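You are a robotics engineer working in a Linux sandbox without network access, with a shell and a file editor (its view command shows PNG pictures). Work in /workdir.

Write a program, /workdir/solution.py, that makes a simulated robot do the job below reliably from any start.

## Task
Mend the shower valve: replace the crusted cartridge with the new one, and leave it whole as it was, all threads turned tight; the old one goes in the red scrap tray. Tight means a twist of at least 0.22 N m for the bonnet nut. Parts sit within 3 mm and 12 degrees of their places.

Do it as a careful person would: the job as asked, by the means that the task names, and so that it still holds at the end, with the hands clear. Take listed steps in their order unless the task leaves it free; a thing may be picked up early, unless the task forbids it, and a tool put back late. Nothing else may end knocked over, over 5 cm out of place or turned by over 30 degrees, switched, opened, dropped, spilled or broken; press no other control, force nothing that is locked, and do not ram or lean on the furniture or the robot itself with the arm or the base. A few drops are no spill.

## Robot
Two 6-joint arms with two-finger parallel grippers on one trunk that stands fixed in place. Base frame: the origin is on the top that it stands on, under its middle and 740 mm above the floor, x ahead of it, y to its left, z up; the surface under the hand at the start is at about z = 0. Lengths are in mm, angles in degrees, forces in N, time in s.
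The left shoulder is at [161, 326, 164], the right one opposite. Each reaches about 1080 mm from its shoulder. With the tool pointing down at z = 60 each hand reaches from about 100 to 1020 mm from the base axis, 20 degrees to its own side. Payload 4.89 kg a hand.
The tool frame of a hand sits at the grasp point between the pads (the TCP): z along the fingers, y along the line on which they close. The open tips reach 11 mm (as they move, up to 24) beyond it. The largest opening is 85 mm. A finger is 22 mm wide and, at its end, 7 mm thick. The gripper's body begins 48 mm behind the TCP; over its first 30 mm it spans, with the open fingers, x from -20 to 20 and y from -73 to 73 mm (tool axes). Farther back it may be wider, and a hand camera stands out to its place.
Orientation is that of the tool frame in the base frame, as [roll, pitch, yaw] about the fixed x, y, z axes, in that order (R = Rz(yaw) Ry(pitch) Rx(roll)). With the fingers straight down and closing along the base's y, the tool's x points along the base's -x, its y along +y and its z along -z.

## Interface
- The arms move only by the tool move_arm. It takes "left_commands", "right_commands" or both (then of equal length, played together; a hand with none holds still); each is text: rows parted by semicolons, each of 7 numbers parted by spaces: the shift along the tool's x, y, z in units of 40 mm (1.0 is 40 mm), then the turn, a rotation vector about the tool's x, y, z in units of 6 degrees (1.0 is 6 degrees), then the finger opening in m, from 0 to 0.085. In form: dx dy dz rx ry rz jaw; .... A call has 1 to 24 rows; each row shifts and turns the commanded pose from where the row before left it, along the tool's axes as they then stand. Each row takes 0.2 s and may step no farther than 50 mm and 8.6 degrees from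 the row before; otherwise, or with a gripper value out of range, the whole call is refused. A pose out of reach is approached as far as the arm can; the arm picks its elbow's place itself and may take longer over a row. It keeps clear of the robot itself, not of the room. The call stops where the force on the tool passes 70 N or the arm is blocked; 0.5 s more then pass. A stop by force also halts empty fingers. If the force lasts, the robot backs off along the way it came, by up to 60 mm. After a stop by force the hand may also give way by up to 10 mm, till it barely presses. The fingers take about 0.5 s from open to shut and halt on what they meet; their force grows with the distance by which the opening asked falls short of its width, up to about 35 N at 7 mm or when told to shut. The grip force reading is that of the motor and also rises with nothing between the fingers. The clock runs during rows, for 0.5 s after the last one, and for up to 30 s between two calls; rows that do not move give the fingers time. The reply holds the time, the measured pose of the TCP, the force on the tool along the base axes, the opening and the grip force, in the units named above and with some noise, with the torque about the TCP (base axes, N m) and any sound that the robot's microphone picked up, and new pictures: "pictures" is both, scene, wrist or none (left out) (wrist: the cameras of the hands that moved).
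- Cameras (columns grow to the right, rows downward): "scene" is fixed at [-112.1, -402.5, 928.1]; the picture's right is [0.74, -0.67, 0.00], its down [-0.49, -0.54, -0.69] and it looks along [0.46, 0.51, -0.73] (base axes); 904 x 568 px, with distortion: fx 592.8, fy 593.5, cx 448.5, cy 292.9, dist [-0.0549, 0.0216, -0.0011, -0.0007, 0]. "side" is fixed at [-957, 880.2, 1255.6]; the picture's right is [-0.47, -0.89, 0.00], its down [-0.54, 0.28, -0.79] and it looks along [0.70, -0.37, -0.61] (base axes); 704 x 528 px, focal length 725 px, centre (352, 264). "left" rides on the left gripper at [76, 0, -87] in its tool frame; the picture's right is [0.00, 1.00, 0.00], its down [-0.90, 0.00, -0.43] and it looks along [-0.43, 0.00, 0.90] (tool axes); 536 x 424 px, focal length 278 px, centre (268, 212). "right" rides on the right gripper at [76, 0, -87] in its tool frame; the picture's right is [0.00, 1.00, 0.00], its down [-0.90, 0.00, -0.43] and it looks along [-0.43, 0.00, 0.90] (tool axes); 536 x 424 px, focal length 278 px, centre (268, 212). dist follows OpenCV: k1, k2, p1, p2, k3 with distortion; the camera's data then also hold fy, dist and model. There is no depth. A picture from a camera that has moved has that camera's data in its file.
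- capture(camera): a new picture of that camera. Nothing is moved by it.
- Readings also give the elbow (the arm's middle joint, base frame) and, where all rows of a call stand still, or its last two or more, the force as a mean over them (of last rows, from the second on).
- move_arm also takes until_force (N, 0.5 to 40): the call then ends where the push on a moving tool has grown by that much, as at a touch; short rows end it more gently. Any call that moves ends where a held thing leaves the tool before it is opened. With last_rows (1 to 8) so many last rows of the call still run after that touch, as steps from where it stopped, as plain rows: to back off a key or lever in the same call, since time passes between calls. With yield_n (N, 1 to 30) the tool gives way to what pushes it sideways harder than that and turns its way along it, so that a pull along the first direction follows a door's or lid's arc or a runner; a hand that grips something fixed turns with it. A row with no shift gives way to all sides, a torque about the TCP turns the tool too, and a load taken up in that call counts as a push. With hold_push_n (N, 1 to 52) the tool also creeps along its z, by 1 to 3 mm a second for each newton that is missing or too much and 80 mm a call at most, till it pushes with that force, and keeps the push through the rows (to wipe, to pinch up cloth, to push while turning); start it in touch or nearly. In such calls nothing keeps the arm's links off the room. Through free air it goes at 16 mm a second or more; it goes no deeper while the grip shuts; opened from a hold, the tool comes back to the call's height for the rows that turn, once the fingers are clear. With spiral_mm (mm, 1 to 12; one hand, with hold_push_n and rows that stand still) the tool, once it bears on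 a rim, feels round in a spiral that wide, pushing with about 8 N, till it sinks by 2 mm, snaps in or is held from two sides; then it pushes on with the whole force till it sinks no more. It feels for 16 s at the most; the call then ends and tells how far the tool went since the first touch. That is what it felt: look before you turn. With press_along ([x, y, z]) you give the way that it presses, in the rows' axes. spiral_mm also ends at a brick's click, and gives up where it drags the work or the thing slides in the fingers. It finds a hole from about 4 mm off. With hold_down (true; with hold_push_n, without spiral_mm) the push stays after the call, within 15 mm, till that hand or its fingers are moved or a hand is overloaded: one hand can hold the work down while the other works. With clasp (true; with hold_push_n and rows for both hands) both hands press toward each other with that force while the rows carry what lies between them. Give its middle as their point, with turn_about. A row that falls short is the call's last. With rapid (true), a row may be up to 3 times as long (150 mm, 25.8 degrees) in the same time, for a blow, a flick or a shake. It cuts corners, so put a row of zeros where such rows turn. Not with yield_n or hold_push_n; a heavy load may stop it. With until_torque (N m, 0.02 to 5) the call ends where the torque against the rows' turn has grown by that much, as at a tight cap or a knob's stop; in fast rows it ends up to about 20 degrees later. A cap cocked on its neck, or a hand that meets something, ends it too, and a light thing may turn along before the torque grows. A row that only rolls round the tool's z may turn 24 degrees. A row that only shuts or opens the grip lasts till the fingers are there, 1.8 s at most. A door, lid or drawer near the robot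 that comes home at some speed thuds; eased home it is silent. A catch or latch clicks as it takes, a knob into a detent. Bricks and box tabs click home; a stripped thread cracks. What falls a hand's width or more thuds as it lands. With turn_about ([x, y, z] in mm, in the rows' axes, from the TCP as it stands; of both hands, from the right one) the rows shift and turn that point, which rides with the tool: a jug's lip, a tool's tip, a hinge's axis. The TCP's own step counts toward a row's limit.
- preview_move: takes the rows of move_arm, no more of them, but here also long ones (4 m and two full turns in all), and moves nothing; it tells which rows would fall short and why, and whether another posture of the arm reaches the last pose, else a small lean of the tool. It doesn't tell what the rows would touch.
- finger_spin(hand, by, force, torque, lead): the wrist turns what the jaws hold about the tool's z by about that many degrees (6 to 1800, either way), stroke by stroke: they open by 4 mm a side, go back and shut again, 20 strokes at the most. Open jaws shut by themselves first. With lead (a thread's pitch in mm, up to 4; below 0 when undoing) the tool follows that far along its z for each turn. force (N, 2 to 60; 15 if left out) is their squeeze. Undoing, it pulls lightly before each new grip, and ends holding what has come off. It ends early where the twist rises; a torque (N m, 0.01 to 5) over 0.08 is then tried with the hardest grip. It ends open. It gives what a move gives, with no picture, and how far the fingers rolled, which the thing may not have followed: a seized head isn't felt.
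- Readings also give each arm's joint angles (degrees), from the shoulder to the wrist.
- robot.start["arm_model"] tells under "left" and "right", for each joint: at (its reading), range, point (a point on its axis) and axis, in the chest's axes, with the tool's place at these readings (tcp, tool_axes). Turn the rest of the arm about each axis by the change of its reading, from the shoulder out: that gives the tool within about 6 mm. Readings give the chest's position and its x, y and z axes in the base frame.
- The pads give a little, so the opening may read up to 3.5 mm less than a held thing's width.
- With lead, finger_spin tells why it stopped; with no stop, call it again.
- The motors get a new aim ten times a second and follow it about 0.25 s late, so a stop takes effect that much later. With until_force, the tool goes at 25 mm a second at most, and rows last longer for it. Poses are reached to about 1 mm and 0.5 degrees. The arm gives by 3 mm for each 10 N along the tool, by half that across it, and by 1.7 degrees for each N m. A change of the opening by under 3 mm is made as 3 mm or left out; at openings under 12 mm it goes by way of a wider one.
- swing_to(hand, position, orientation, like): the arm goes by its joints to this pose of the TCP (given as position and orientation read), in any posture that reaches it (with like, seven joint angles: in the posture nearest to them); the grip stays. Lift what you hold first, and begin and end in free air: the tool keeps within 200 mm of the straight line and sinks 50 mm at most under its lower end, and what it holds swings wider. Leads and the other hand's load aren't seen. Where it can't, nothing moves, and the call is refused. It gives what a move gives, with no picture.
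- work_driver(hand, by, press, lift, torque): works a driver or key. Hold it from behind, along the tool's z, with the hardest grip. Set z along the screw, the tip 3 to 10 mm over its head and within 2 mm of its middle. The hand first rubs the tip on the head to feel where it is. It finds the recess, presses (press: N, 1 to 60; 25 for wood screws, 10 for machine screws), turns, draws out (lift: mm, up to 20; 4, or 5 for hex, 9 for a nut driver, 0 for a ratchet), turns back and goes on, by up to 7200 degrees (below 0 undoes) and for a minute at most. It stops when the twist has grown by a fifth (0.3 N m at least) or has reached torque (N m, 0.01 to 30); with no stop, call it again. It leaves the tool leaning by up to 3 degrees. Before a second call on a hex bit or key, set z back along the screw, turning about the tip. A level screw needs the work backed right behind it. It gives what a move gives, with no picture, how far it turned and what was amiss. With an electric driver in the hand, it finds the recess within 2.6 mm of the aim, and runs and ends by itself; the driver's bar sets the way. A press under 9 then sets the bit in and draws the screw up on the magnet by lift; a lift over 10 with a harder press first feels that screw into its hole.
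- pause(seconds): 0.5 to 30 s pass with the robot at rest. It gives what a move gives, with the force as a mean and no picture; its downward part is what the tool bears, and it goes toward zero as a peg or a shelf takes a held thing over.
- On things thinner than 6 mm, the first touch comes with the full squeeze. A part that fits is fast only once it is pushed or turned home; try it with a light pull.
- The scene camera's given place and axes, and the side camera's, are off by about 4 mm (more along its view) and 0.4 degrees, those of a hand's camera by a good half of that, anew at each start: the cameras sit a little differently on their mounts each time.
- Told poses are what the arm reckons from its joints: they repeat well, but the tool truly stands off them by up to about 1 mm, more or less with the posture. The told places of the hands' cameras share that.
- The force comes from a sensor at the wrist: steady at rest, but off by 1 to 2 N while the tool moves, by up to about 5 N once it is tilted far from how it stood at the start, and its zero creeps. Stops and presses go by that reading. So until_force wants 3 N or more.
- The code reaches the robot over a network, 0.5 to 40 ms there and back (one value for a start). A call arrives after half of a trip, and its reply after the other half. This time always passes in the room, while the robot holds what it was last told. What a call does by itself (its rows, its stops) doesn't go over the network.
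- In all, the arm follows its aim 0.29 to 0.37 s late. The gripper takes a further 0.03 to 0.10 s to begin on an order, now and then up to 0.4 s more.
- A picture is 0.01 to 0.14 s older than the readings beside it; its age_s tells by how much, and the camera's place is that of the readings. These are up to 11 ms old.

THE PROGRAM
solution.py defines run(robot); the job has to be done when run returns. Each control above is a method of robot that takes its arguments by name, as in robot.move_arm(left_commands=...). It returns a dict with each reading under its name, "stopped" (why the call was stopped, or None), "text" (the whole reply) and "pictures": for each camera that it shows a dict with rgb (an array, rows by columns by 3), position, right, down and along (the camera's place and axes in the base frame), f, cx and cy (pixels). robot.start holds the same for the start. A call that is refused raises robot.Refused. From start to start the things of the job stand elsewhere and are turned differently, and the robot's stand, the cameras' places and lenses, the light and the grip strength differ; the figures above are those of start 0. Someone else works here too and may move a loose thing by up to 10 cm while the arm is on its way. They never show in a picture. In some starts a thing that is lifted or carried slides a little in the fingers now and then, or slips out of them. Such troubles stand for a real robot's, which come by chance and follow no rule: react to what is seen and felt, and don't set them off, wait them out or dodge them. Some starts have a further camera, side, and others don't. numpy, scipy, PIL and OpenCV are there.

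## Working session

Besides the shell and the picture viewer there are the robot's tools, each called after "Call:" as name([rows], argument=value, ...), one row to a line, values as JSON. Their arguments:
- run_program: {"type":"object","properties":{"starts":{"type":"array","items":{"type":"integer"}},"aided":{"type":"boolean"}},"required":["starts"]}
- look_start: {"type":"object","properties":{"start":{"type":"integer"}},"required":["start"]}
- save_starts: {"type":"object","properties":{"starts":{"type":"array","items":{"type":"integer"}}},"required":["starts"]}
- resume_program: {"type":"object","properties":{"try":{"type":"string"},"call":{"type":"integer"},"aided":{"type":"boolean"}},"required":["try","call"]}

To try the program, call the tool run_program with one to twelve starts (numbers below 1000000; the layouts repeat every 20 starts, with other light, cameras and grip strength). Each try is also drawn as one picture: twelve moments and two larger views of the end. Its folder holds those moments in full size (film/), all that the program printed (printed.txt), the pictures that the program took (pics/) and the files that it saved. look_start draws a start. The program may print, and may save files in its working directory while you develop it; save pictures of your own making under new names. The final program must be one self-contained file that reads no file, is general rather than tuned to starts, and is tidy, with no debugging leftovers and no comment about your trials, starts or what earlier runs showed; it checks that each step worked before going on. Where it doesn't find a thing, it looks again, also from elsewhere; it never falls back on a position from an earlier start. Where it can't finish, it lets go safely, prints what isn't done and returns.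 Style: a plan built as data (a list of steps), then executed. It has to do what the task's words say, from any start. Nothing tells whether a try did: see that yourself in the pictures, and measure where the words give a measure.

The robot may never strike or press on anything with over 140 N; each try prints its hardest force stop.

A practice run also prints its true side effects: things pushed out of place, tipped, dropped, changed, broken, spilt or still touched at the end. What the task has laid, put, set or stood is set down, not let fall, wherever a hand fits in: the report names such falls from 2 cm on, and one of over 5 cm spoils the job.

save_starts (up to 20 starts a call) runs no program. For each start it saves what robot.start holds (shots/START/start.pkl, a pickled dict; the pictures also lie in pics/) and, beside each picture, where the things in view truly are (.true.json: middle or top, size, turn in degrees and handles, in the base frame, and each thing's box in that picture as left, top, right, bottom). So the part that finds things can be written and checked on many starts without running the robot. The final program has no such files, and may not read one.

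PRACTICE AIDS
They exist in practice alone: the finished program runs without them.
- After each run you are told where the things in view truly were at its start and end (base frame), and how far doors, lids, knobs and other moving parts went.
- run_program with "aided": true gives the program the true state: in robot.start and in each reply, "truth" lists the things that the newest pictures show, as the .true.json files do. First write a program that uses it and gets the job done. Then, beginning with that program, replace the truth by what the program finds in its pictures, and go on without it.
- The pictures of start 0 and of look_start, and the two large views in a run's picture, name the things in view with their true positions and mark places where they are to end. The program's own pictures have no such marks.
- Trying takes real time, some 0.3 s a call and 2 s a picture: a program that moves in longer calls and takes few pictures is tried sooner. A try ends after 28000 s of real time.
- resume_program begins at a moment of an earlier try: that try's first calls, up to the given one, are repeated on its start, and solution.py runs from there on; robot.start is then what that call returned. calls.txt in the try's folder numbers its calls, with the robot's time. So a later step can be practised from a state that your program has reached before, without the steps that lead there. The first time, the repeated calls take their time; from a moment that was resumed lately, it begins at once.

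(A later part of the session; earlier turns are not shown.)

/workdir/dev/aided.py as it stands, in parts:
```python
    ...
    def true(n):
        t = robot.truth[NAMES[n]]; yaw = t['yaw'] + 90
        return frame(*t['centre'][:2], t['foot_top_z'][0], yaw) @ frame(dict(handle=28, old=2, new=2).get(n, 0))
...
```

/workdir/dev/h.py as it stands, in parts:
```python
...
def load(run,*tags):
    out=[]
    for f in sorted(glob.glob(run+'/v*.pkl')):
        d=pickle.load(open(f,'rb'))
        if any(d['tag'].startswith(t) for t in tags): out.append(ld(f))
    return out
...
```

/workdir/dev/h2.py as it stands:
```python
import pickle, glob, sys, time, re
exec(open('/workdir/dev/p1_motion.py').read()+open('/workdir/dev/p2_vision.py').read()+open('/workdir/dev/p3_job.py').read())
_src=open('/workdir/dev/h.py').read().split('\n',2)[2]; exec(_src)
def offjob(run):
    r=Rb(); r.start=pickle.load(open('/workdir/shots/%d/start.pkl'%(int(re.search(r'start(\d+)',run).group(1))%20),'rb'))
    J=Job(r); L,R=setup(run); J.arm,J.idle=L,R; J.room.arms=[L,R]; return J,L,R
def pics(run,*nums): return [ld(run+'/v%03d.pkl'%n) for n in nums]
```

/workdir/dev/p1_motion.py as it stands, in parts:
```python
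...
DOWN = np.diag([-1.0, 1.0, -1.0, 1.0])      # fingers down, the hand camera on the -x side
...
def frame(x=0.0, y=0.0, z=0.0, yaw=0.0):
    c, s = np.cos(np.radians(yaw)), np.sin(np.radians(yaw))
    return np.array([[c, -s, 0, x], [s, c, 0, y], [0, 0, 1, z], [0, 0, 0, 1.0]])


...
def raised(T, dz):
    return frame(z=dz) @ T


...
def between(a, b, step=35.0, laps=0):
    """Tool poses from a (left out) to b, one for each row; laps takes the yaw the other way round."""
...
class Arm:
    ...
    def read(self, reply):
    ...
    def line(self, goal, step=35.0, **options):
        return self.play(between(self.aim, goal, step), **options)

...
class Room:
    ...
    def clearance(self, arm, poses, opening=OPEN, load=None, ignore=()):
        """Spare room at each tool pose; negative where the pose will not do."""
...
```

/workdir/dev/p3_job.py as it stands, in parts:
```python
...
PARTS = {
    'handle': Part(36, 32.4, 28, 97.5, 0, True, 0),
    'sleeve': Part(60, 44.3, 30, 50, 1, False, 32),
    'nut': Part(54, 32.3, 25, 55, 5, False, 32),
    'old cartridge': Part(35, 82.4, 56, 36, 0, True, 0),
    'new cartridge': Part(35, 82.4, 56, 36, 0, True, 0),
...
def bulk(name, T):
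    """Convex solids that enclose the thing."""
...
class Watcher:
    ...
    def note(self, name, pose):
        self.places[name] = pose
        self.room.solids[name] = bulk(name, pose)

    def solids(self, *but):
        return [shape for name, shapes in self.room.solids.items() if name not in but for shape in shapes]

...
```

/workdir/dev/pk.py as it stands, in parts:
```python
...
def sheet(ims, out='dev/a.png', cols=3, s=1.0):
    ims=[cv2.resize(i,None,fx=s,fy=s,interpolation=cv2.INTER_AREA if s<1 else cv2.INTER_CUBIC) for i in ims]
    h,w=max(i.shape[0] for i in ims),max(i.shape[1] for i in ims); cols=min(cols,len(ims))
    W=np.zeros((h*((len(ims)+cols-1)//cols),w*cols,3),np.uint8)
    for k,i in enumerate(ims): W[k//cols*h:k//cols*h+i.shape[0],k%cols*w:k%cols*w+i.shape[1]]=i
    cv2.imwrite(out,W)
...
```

View /workdir/start0/pics/000_side.png

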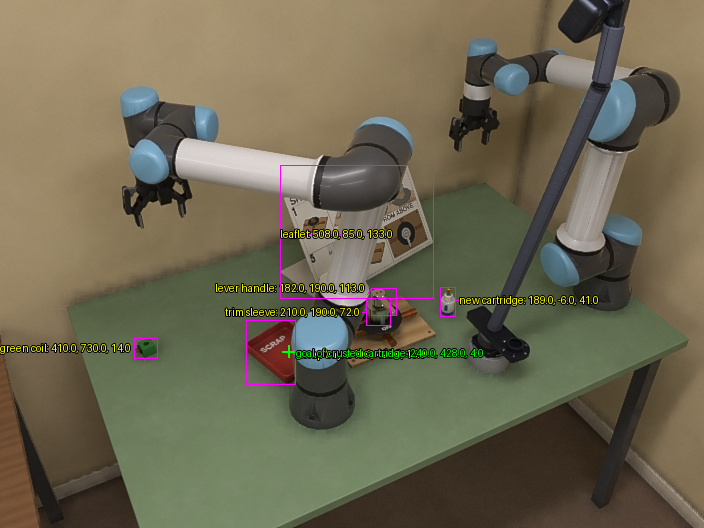

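View /workdir/start0/pics/000_scene.png

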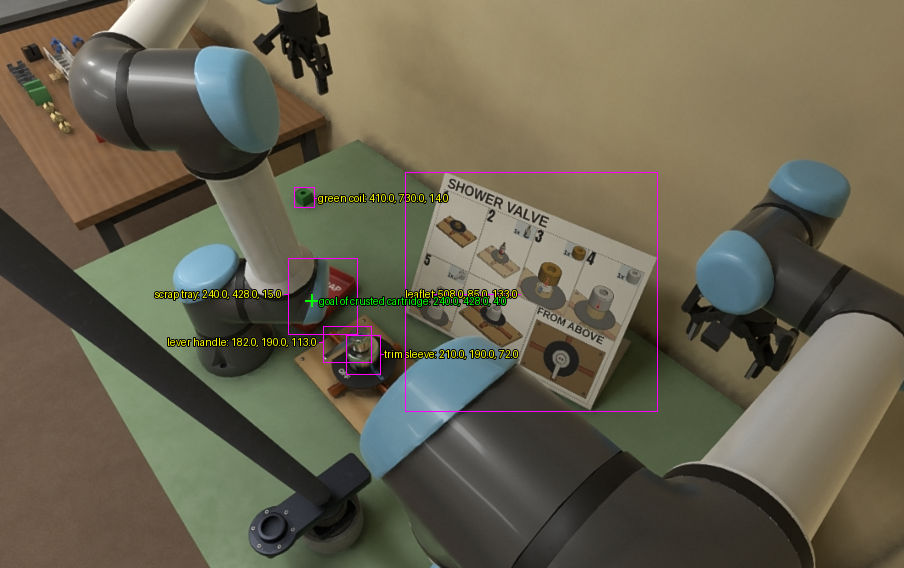

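```bash
cd /workdir && cat > dev/t14.py <<'EOF'
exec(open('/workdir/dev/h2.py').read())
J,L,R=offjob('runs/023_start0')
V=frame(205.4,190.1); J.note('valve',V); J.note('tray',frame(238.9,429.8,0,16)); J.note('leaflet',frame(411,63,0,14))
for n in ('old cartridge', 'nut', 'sleeve', 'handle'): J.note(n,raised(V,PARTS[n].seat))
J.room.solids['handle'] += bulk('handle', J.places['handle'] @ frame(yaw=180))
L.aim=frame(350,400,380,-90)@DOWN
path=np.array(between(L.aim,frame(250,150,380)@DOWN))
print(J.room.clearance(L,path))
for n in J.room.solids: print(n, J.room.clearance(L,path,ignore=[n]))
EOF
python3 dev/t14.py; python3 - <<'EOF'
import pickle,json,glob
for s in range(20):
    t=json.load(open(glob.glob('/workdir/shots/%d/pics/*scene.true.json'%s)[0])) if glob.glob('/workdir/shots/%d/pics/*scene.true.json'%s) else None
    if s==0: print(json.dumps(t)[:1500])
EOF
ls shots/0 shots/0/pics
```

```text
[ 8.28  4.91  2.11  0.09  0.08 13.54 27.13 34.53 43.75 53.47 61.   61.  ]
stands [ 8.28  4.91  2.11  0.09  0.08 13.54 27.13 34.53 43.75 53.47 61.   61.  ]
valve [ 8.28  4.91  2.11  0.09  0.08 13.54 27.13 34.53 43.75 53.47 62.51 70.8 ]
tray [ 8.28  4.91  2.11  0.09  0.08 13.54 27.13 34.53 43.75 53.47 61.   61.  ]
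leaflet [ 8.28  4.91  2.11  0.09  0.08 13.54 27.13 34.53 43.75 53.47 61.   61.  ]
old cartridge [ 8.28  4.91  2.11  0.09  0.08 13.54 27.13 34.53 43.75 53.47 61.   61.  ]
nut [ 8.28  4.91  2.11  0.09  0.08 13.54 27.13 34.53 43.75 53.47 61.   61.  ]
sleeve [ 8.28  4.91  2.11  0.09  0.08 13.54 27.13 34.53 43.75 53.47 61.   61.  ]
handle [25.12 32.49 41.02 49.   49.   49.   55.51 61.   61.   61.   61.   61.  ]
{"time_s": 0.0, "things": [{"name": "new cartridge", "centre": [189.0, -6.0, 41.0], "size": [35.0, 39.0, 82.0], "yaw": -137.0, "tilt": 0, "foot_top_z": [0.0, 82.0]}, {"name": "lever handle", "centre": [182.0, 190.0, 113.0], "size": [36.0, 92.0, 32.0], "yaw": -90.0, "tilt": 2, "foot_top_z": [96.0, 131.0], "box": [323, 326, 371, 362]}, {"name": "trim sleeve", "centre": [210.0, 190.0, 72.0], "size": [60.0, 60.0, 44.0], "yaw": -90.0, "tilt": 0, "foot_top_z": [50.0, 94.0], "box": [346, 335, 380, 374]}, {"name": "red scrap tray", "top": [240.0, 428.0, 4.0], "size": [116.0, 146.0], "yaw": -74.0}, {"name": "green coil", "centre": [410.0, 730.0, 14.0], "size": [32.0, 45.0, 28.0], "yaw": -173.0, "tilt": 0, "foot_top_z": [0.0, 28.0], "box": [294, 187, 314, 207]}, {"name": "leaflet", "centre": [508.0, 85.0, 133.0], "size": [420.0, 193.0, 265.0], "yaw": -76.0, "tilt": 0, "foot_top_z": [0.0, 265.0], "box": [405, 172, 657, 411]}, {"name": "scrap tray", "centre": [240.0, 428.0, 15.0], "size": [130.0, 160.0, 30.0], "yaw": -74.0, "tilt": 0, "foot_top_z": [0.0, 30.0], "box": [288, 258, 357, 334]}]}
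shots/0:
pics
start.pkl

shots/0/pics:
000_left.json
000_left.png
000_left.true.json
000_right.json
000_right.png
000_right.true.json
000_scene.json
000_scene.png
000_scene.true.json
000_side.json
000_side.png
000_side.true.json
```

```bash
cd /workdir && sed -n 1,200p runs/023_start9/printed.txt | cut -c1-220 | tail -130
```

```text
put the new cartridge in
    recognise(new cartridge, [ 158.84 -316.9     0.  ], [3]) -> (0.79, <158.9 -316.9 0.9 y44 t0>)  [c244 v58 4.1s] 
    locate(new cartridge) -> <158.8 -316.9 0.0 y44 t0>  [c244 v58 4.6s] mid [ 157.56 -318.11   41.2 ] TRUE [157.0, -318.0, 41.0] y45.0 t0
    choose_grasps(new cartridge, <158.8 -316.9 0.0 y44 t0>, [1]) -> [4]  [c244 v58 0.0s] tool <158.8 -316.9 56.0 y-166 t0> w35
    lower(31.00, 10) -> True  [c257 v62 0.0s] at <310.2 -109.4 35.9 y0 t0> F [-0.1  0.2  0.8]
    recognise(new cartridge, [ 310.29 -109.53   36.  ], [3]) -> (0.83, <310.2 -109.4 37.1 y2 t0>)  [c268 v65 6.4s] 
    locate(new cartridge) -> <310.3 -109.5 36.0 y0 t0>  [c268 v65 6.7s] mid [ 308.54 -109.53   77.2 ] TRUE [308.0, -110.0, 77.0] y2.0 t0
    choose_grasps(new cartridge, <310.3 -109.5 36.0 y0 t0>, [1]) -> [10]  [c268 v65 0.1s] tool <310.3 -109.5 92.0 y0 t0> w35
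    press(new cartridge, <310.3 -109.5 36.0 y0 t0>) -> 35.40  [c273 v65 0.1s] TRUE [308.0, -110.0, 77.0] y2.0 t0
screw the bonnet nut on tight
    recognise(nut, [529.34 119.25   0.  ], [2]) -> (0.90, <528.9 119.7 1.0 y1 t0>)  [c279 v67 0.0s] 
    locate(nut) -> <529.1 119.8 0.0 y1 t0>  [c279 v67 0.3s] mid [529.12 119.79  16.15] TRUE [529.0, 119.0, 16.0] y-30.0 t0
    choose_grasps(nut, <529.1 119.8 0.0 y1 t0>, [12]) -> [21]  [c279 v67 0.3s] tool <529.1 119.8 25.0 y61 t0> w54
  trouble: stopped in row 6 (left hand): the held thing left the tool; the commanded pose is now the measured one
    let_go() -> None  [c292 v70 0.0s] 
    recognise(nut, [528.18 118.99   0.  ], [2]) -> (0.90, <445.9 180.6 32.6 y179 t180>)  [c298 v72 1.3s] 
    recognise(nut, [445.85 180.55  32.61], [2]) -> (0.92, <446.3 180.3 32.8 y-174 t180>)  [c304 v74 1.3s] 
    locate(nut) -> <446.3 180.3 32.8 y-174 t180>  [c304 v74 3.0s] mid [446.2  180.24  16.65] TRUE [446.0, 180.0, 16.0] y-40.0 t180
    choose_grasps(nut, <446.3 180.3 32.8 y-174 t180>, [180]) -> [371]  [c304 v74 22.5s] tool <446.2 180.3 28.7 y66 t0> w54
    lower(26.30, 5) -> True  [c317 v78 0.0s] at <527.9 120.1 32.7 y-180 t180> F [1.  0.5 1.4]
    recognise(nut, [528.  120.   32.3], [2]) -> (0.92, <527.9 120.2 32.8 y177 t180>)  [c326 v81 0.0s] 
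    locate(nut) -> <527.9 120.2 32.8 y177 t180>  [c326 v81 0.2s] mid [527.76 120.15  16.69] TRUE [528.0, 120.0, 16.0] y-45.0 t180
    choose_grasps(nut, <527.9 120.2 32.8 y177 t180>, [180]) -> [413]  [c326 v81 25.6s] tool <516.9 120.7 29.8 y177 t40> w54
    lower(21.00, 5) -> True  [c340 v85 0.0s] at <528.8 136.2 26.7 y-90 t90> F [0.8 2.6 1.5]
    recognise(nut, [527.98 136.15  27.  ], [2]) -> (0.95, <535.0 135.8 27.1 y-90 t90>)  [c349 v88 1.2s] 
    locate(nut) -> <535.0 135.8 27.1 y-90 t90>  [c349 v88 1.4s] mid [534.9  119.66  27.19] TRUE [535.0, 120.0, 27.0] y90.0 t90
    choose_grasps(nut, <535.0 135.8 27.1 y-90 t90>, [180]) -> [193]  [c349 v88 16.3s] tool <534.9 119.7 27.2 y-90 t0> w54
    lower(21.00, 5) -> True  [c362 v92 0.0s] at <511.9 119.9 27.0 y-0 t90> F [0.3 0.5 0.7]
    recognise(nut, [511.85 119.98  27.  ], [2]) -> (0.95, <511.7 124.0 27.1 y-0 t89>)  [c371 v95 0.0s] 
    locate(nut) -> <511.7 124.0 27.1 y-0 t89>  [c371 v95 0.2s] mid [527.84 124.    27.39] TRUE [527.0, 124.0, 27.0] y-180.0 t90
    choose_grasps(nut, <511.7 124.0 27.1 y-0 t89>, [180]) -> [176]  [c371 v95 15.2s] tool <538.1 125.4 33.4 y-0 t60> w54
   [373 654s move_arm] the left wrist leant on something, up to 49 N | hardest press of base, trunk or arm so far: 48 N
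  trouble: stopped in row 17 (left hand): the arm was blocked (hand on something outside); the commanded pose is now the measured one
   [374 655s move_arm] hardest press of base, trunk or arm so far: 48 N
   [375 656s move_arm] the left wrist leant on something, up to 50 N | hardest press of base, trunk or arm so far: 48 N
    let_go() raised, calls 373-375 
  and then: stopped in row 4 (left hand): the arm was blocked (hand on something outside); the commanded pose is now the measured one
   [377 659s move_arm] the left wrist leant on something, up to 14 N | hardest press of base, trunk or arm so far: 48 N
   [378 660s move_arm] hardest press of base, trunk or arm so far: 48 N
   [380 663s move_arm] hardest press of base, trunk or arm so far: 48 N
   [381 664s move_arm] hardest press of base, trunk or arm so far: 48 N
    recognise(nut, [511.69 124.03  27.09], [2]) -> (0.94, <512.0 124.2 27.5 y0 t89>)  [c381 v97 0.0s] 
    locate(nut) -> <512.0 124.2 27.5 y0 t89>  [c381 v97 0.2s] mid [528.19 124.18  27.77] TRUE [527.0, 124.0, 27.0] y-180.0 t90
    choose_grasps(nut, <512.0 124.2 27.5 y0 t89>, [180]) -> [176]  [c381 v97 14.8s] tool <538.5 125.7 33.8 y-0 t60> w54
   [383 683s move_arm] the left wrist leant on something, up to 44 N | hardest press of base, trunk or arm so far: 48 N
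  trouble: stopped in row 17 (left hand): the arm was blocked (hand on something outside); the commanded pose is now the measured one
   [384 685s move_arm] hardest press of base, trunk or arm so far: 48 N
   [385 687s move_arm] the left wrist leant on something, up to 32 N | hardest press of base, trunk or arm so far: 48 N
    let_go() raised, calls 383-385 
  and then: stopped in row 4 (left hand): the arm was blocked (hand on something outside); the commanded pose is now the measured one
   [387 689s move_arm] hardest press of base, trunk or arm so far: 48 N
   [388 690s move_arm] hardest press of base, trunk or arm so far: 48 N
   [390 693s move_arm] hardest press of base, trunk or arm so far: 48 N
   [391 694s move_arm] hardest press of base, trunk or arm so far: 48 N
    recognise(nut, [512.04 124.16  27.48], [2]) -> (0.94, <511.6 124.0 27.7 y-0 t89>)  [c391 v99 0.0s] 
    locate(nut) -> <511.6 124.0 27.7 y-0 t89>  [c391 v99 0.2s] mid [527.76 123.92  28.02] TRUE [527.0, 124.0, 27.0] y-180.0 t90
    choose_grasps(nut, <511.6 124.0 27.7 y-0 t89>, [180]) -> [177]  [c391 v99 15.5s] tool <538.0 125.2 34.0 y-0 t60> w54
   [393 713s move_arm] the left wrist leant on something, up to 94 N | hardest press of base, trunk or arm so far: 48 N
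  trouble: stopped in row 17 (left hand): the arm was blocked (hand on something outside); the commanded pose is now the measured one
   [394 715s move_arm] the left wrist leant on something, up to 5 N | hardest press of base, trunk or arm so far: 48 N
   [395 716s move_arm] the left wrist leant on something, up to 60 N | hardest press of base, trunk or arm so far: 59 N
    let_go() raised, calls 393-395 
  and then: stopped in row 2 (left hand): the arm was blocked (hand on something outside); the commanded pose is now the measured one
   [397 718s move_arm] the left wrist leant on something, up to 12 N | hardest press of base, trunk or arm so far: 59 N
   [398 719s move_arm] hardest press of base, trunk or arm so far: 59 N
   [400 722s move_arm] hardest press of base, trunk or arm so far: 59 N
   [401 723s move_arm] hardest press of base, trunk or arm so far: 59 N
    recognise(nut, [511.61 123.96  27.73], [2]) -> (0.94, <511.6 123.8 27.8 y0 t89>)  [c401 v101 0.0s] 
    locate(nut) -> <511.6 123.8 27.8 y0 t89>  [c401 v101 0.2s] mid [527.72 123.85  28.12] TRUE [527.0, 124.0, 27.0] y-180.0 t90
    choose_grasps(nut, <511.6 123.8 27.8 y0 t89>, [180]) -> [176]  [c401 v101 15.4s] tool <538.0 125.3 34.1 y-0 t60> w54
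   [403 742s move_arm] the left wrist leant on something, up to 43 N | hardest press of base, trunk or arm so far: 59 N
  trouble: stopped in row 17 (left hand): the arm was blocked (hand on something outside); the commanded pose is now the measured one
   [404 744s move_arm] hardest press of base, trunk or arm so far: 59 N
   [405 745s move_arm] the left wrist leant on something, up to 57 N | hardest press of base, trunk or arm so far: 59 N
    let_go() raised, calls 403-405 
  and then: stopped in row 2 (left hand): the arm was blocked (hand on something outside); the commanded pose is now the measured one
   [407 747s move_arm] the left wrist leant on something, up to 12 N | hardest press of base, trunk or arm so far: 59 N
   [408 748s move_arm] hardest press of base, trunk or arm so far: 59 N
   [410 751s move_arm] hardest press of base, trunk or arm so far: 59 N
   [411 752s move_arm] hardest press of base, trunk or arm so far: 59 N
    recognise(nut, [511.57 123.8   27.83], [2]) -> (0.94, <511.6 124.1 27.6 y0 t89>)  [c411 v103 0.0s] 
    locate(nut) -> <511.6 124.1 27.6 y0 t89>  [c411 v103 0.2s] mid [527.75 124.09  27.89] TRUE [527.0, 124.0, 27.0] y-180.0 t90
    choose_grasps(nut, <511.6 124.1 27.6 y0 t89>, [180]) -> [176]  [c411 v103 14.9s] tool <538.0 125.6 33.9 y-0 t60> w54
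   [413 772s move_arm] the left wrist leant on something, up to 120 N | hardest press of base, trunk or arm so far: 107 N
  trouble: stopped in row 17 (left hand): the arm was blocked (hand on something outside); the commanded pose is now the measured one
   [414 774s move_arm] hardest press of base, trunk or arm so far: 107 N
   [415 775s move_arm] the left wrist leant on something, up to 51 N | hardest press of base, trunk or arm so far: 107 N
    let_go() raised, calls 413-415 
  and then: stopped in row 4 (left hand): the arm was blocked (hand on something outside); the commanded pose is now the measured one
   [417 777s move_arm] hardest press of base, trunk or arm so far: 107 N
   [418 778s move_arm] hardest press of base, trunk or arm so far: 107 N
   [420 781s move_arm] hardest press of base, trunk or arm so far: 107 N
   [421 782s move_arm] hardest press of base, trunk or arm so far: 107 N
    recognise(nut, [511.6  124.07  27.62], [2]) -> (0.94, <511.5 124.2 28.0 y0 t89>)  [c421 v105 0.0s] 
    locate(nut) -> <511.5 124.2 28.0 y0 t89>  [c421 v105 0.2s] mid [527.68 124.22  28.3 ] TRUE [527.0, 124.0, 27.0] y-180.0 t90
    choose_grasps(nut, <511.5 124.2 28.0 y0 t89>, [180]) -> [178]  [c421 v105 16.3s] tool <538.0 125.7 34.3 y-0 t60> w54
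   [423 803s move_arm] the left wrist leant on something, up to 42 N | hardest press of base, trunk or arm so far: 107 N
  trouble: stopped in row 17 (left hand): the arm was blocked (hand on something outside); the commanded pose is now the measured one
   [424 805s move_arm] hardest press of base, trunk or arm so far: 107 N
   [425 806s move_arm] the left wrist leant on something, up to 29 N | hardest press of base, trunk or arm so far: 107 N
    let_go() raised, calls 423-425 
  and then: stopped in row 4 (left hand): the arm was blocked (hand on something outside); the commanded pose is now the measured one
   [427 808s move_arm] the left wrist leant on something, up to 11 N | hardest press of base, trunk or arm so far: 107 N
   [428 809s move_arm] hardest press of base, trunk or arm so far: 107 N
   [430 812s move_arm] hardest press of base, trunk or arm so far: 107 N
   [431 813s move_arm] hardest press of base, trunk or arm so far: 107 N
    recognise(nut, [511.53 124.22  28.02], [2]) -> (0.94, <511.6 124.1 28.0 y-0 t89>)  [c431 v107 0.0s] 
    locate(nut) -> <511.6 124.1 28.0 y-0 t89>  [c431 v107 0.2s] mid [527.7  124.07  28.27] TRUE [527.0, 124.0, 27.0] y-180.0 t90
    choose_grasps(nut, <511.6 124.1 28.0 y-0 t89>, [180]) -> [186]  [c431 v107 16.5s] tool <538.0 125.9 34.2 y-0 t61> w54
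   [433 835s move_arm] the left wrist leant on something, up to 58 N | hardest press of base, trunk or arm so far: 107 N
  trouble: stopped in row 18 (left hand): the arm was blocked (hand on something outside); the commanded pose is now the measured one
   [434 836s move_arm] hardest press of base, trunk or arm so far: 107 N
   [435 838s move_arm] the left wrist leant on something, up to 59 N | hardest press of base, trunk or arm so far: 107 N
    let_go() raised, calls 433-435 
  and then: stopped in row 4 (left hand): the arm was blocked (hand on something outside); the commanded pose is now the measured one
   [437 840s move_arm] the left wrist leant on something, up to 11 N | hardest press of base, trunk or arm so far: 107 N
   [438 841s move_arm] hardest press of base, trunk or arm so far: 107 N
   [440 844s move_arm] hardest press of base, trunk or arm so far: 107 N
   [441 845s move_arm] hardest press of base, trunk or arm so far: 107 N
    recognise(nut, [511.56 124.06  28.02], [2]) -> (0.94, <511.8 123.8 27.5 y-0 t89>)  [c441 v109 0.0s] 
    locate(nut) -> <511.8 123.8 27.5 y-0 t89>  [c441 v109 0.2s] mid [527.95 123.72  27.74] TRUE [527.0, 124.0, 27.0] y-180.0 t90
    choose_grasps(nut, <511.8 123.8 27.5 y-0 t89>, [180]) -> [181]  [c441 v109 14.6s] tool <538.2 125.4 33.7 y-0 t60> w54
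   [443 863s move_arm] the left wrist leant on something, up to 35 N | hardest press of base, trunk or arm so far: 107 N
  trouble: stopped in row 18 (left hand): the arm was blocked (hand on something outside); the commanded pose is now the measured one
   [444 865s move_arm] the left wrist leant on something, up to 5 N | hardest press of base, trunk or arm so far: 107 N
   [445 866s move_arm] the left wrist leant on something, up to 66 N | hardest press of base, trunk or arm so far: 107 N
    let_go() raised, calls 443-445 
  and then: stopped in row 2 (left hand): the arm was blocked (hand on something outside); the commanded pose is now the measured one
NOT DONE: screw the bonnet nut on tight; put the sleeve back; put the handle back
calls 445 time 865.8 cpu 236
```

```bash
cd /workdir && python3 - <<'EOF'
import pickle,json,glob,cv2,numpy as np,sys
sys.path.insert(0,'dev'); from pk import sheet,lab
ims=[]
for s in range(20):
    st=pickle.load(open('shots/%d/start.pkl'%s,'rb'))
    if 'side' in st['pictures']:
        ims.append(lab(st['pictures']['side']['rgb'][:,:,::-1].copy(),str(s)))
print(len(ims))
sheet(ims,cols=4,s=0.6)
EOF
```

```text
20
```

View /workdir/dev/a.png

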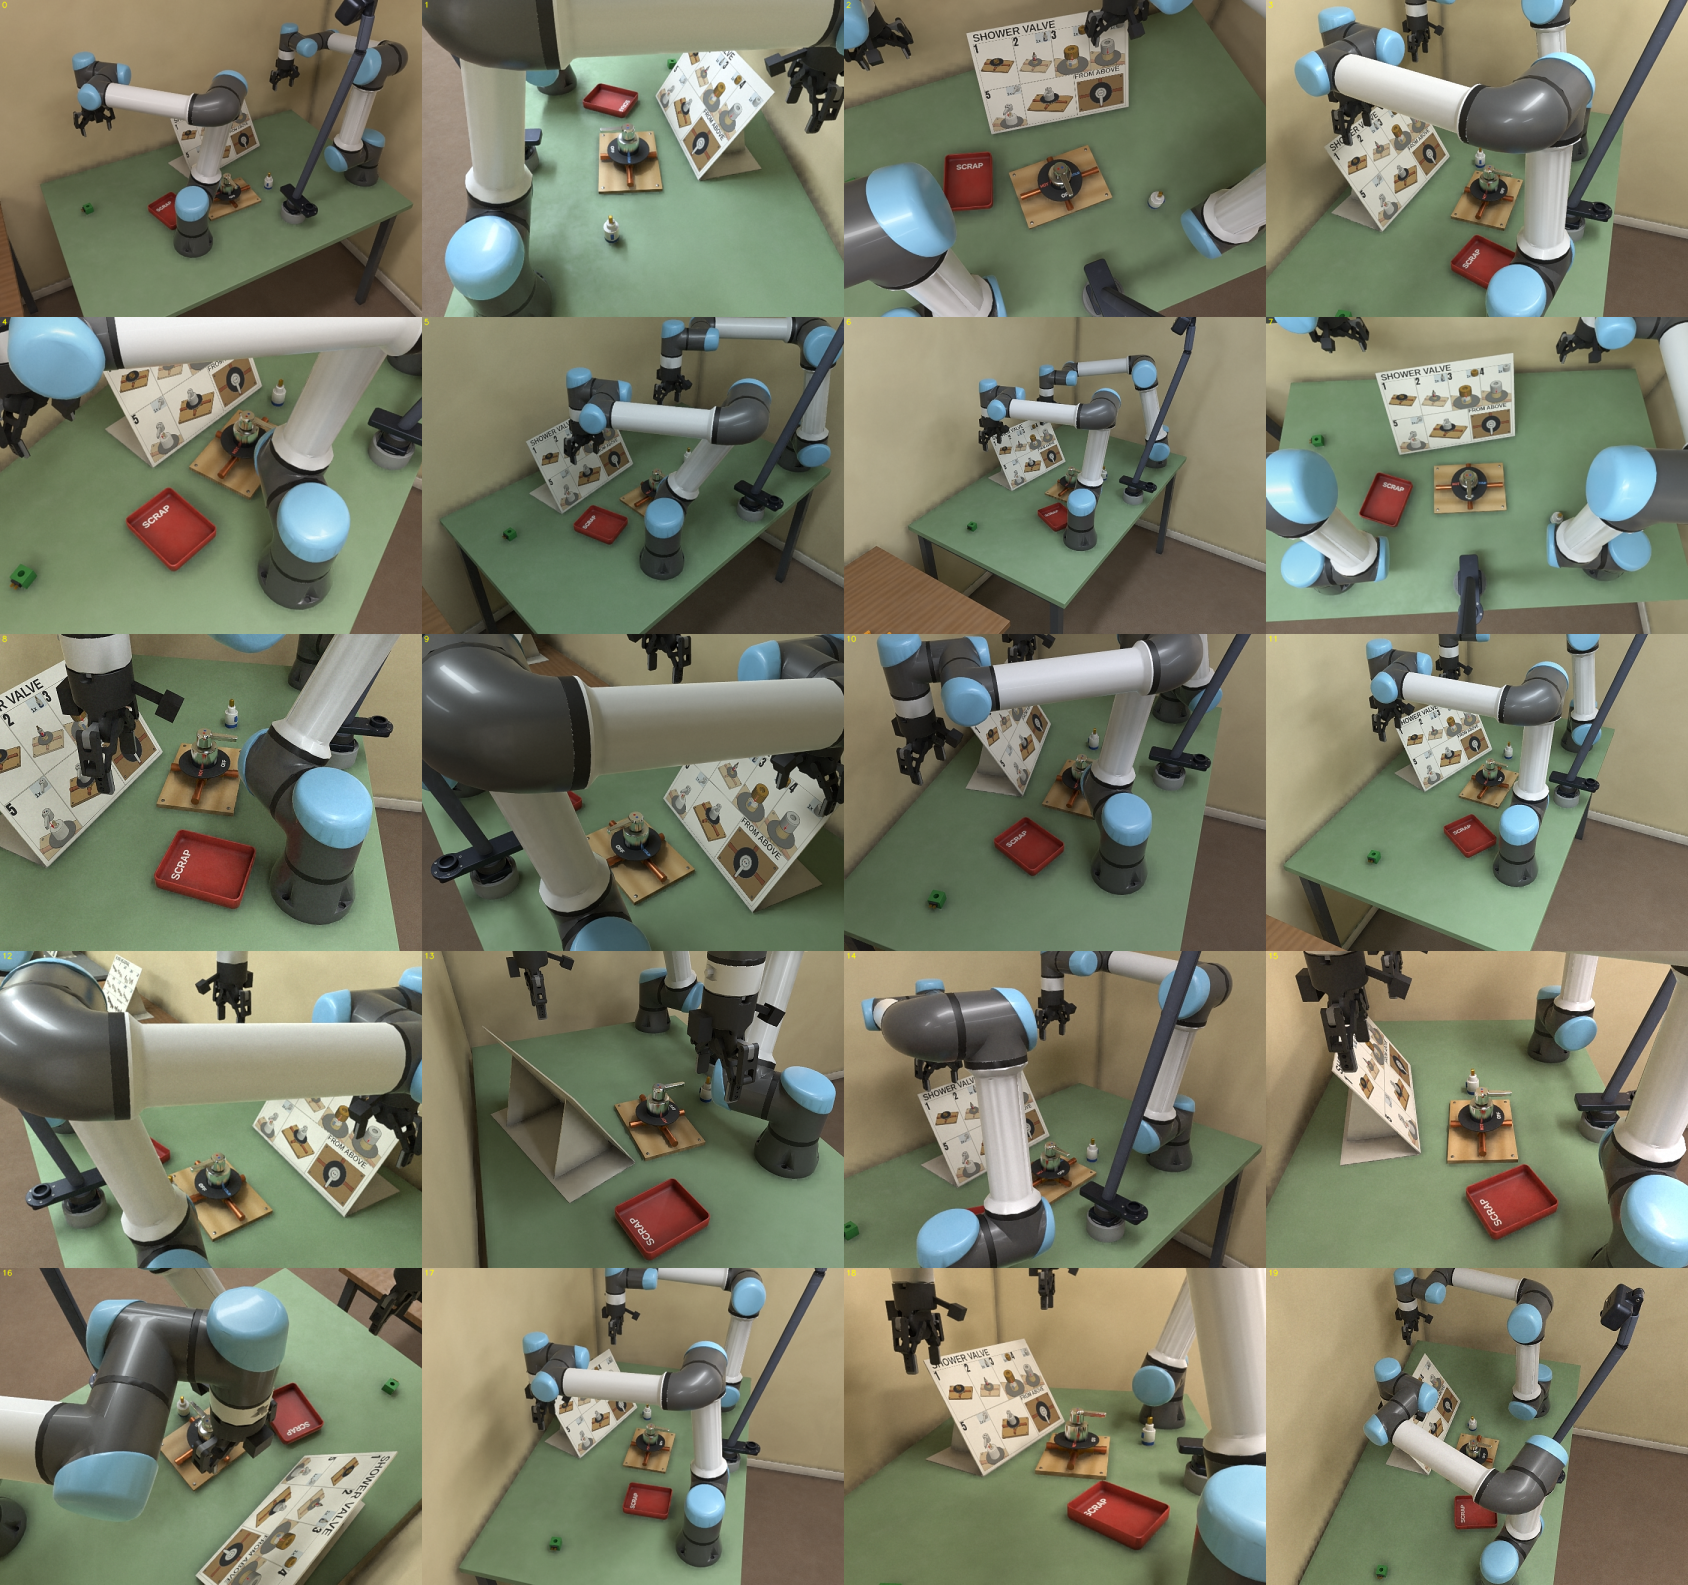

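```bash
cd /workdir && python3 - <<'EOF'
import pickle,json,glob,cv2,numpy as np,sys
sys.path.insert(0,'dev'); from pk import sheet,lab
ims=[]
for s in (0,6,17,14):
    st=pickle.load(open('shots/%d/start.pkl'%s,'rb')); p=st['pictures']['side']
    tr={t['name']:t for t in json.load(open('shots/%d/pics/000_side.true.json'%s))['things']}
    V=tr['trim sleeve']['centre']; print(s,V)
    R=np.array([p['right'],p['down'],p['along']]); im=p['rgb'][:,:,::-1].copy()
    def pr(P):
        l=R@(np.array(P,float)-p['position']); return (int(l[0]/l[2]*p['f']+p['cx']),int(l[1]/l[2]*p['f']+p['cy']))
    for dx,c in ((462,(0,0,255)),(562,(255,0,0))):
        cv2.line(im,pr((V[0]+dx,V[1]+1200,-740)),pr((V[0]+dx,V[1]-1000,-740)),c,1)
    for dy,c in ((685,(0,0,255)),(885,(255,0,0)),(1085,(0,255,0))):
        cv2.line(im,pr((V[0]+462,V[1]-dy,-740)),pr((V[0]-1200,V[1]-dy,-740)),c,1)
    ims.append(lab(im,str(s)))
sheet(ims,cols=2,s=1)
EOF
```

```text
0 [210.0, 190.0, 72.0]
6 [310.0, 90.0, 72.0]
17 [310.0, -10.0, 72.0]
14 [260.0, -60.0, 72.0]
```

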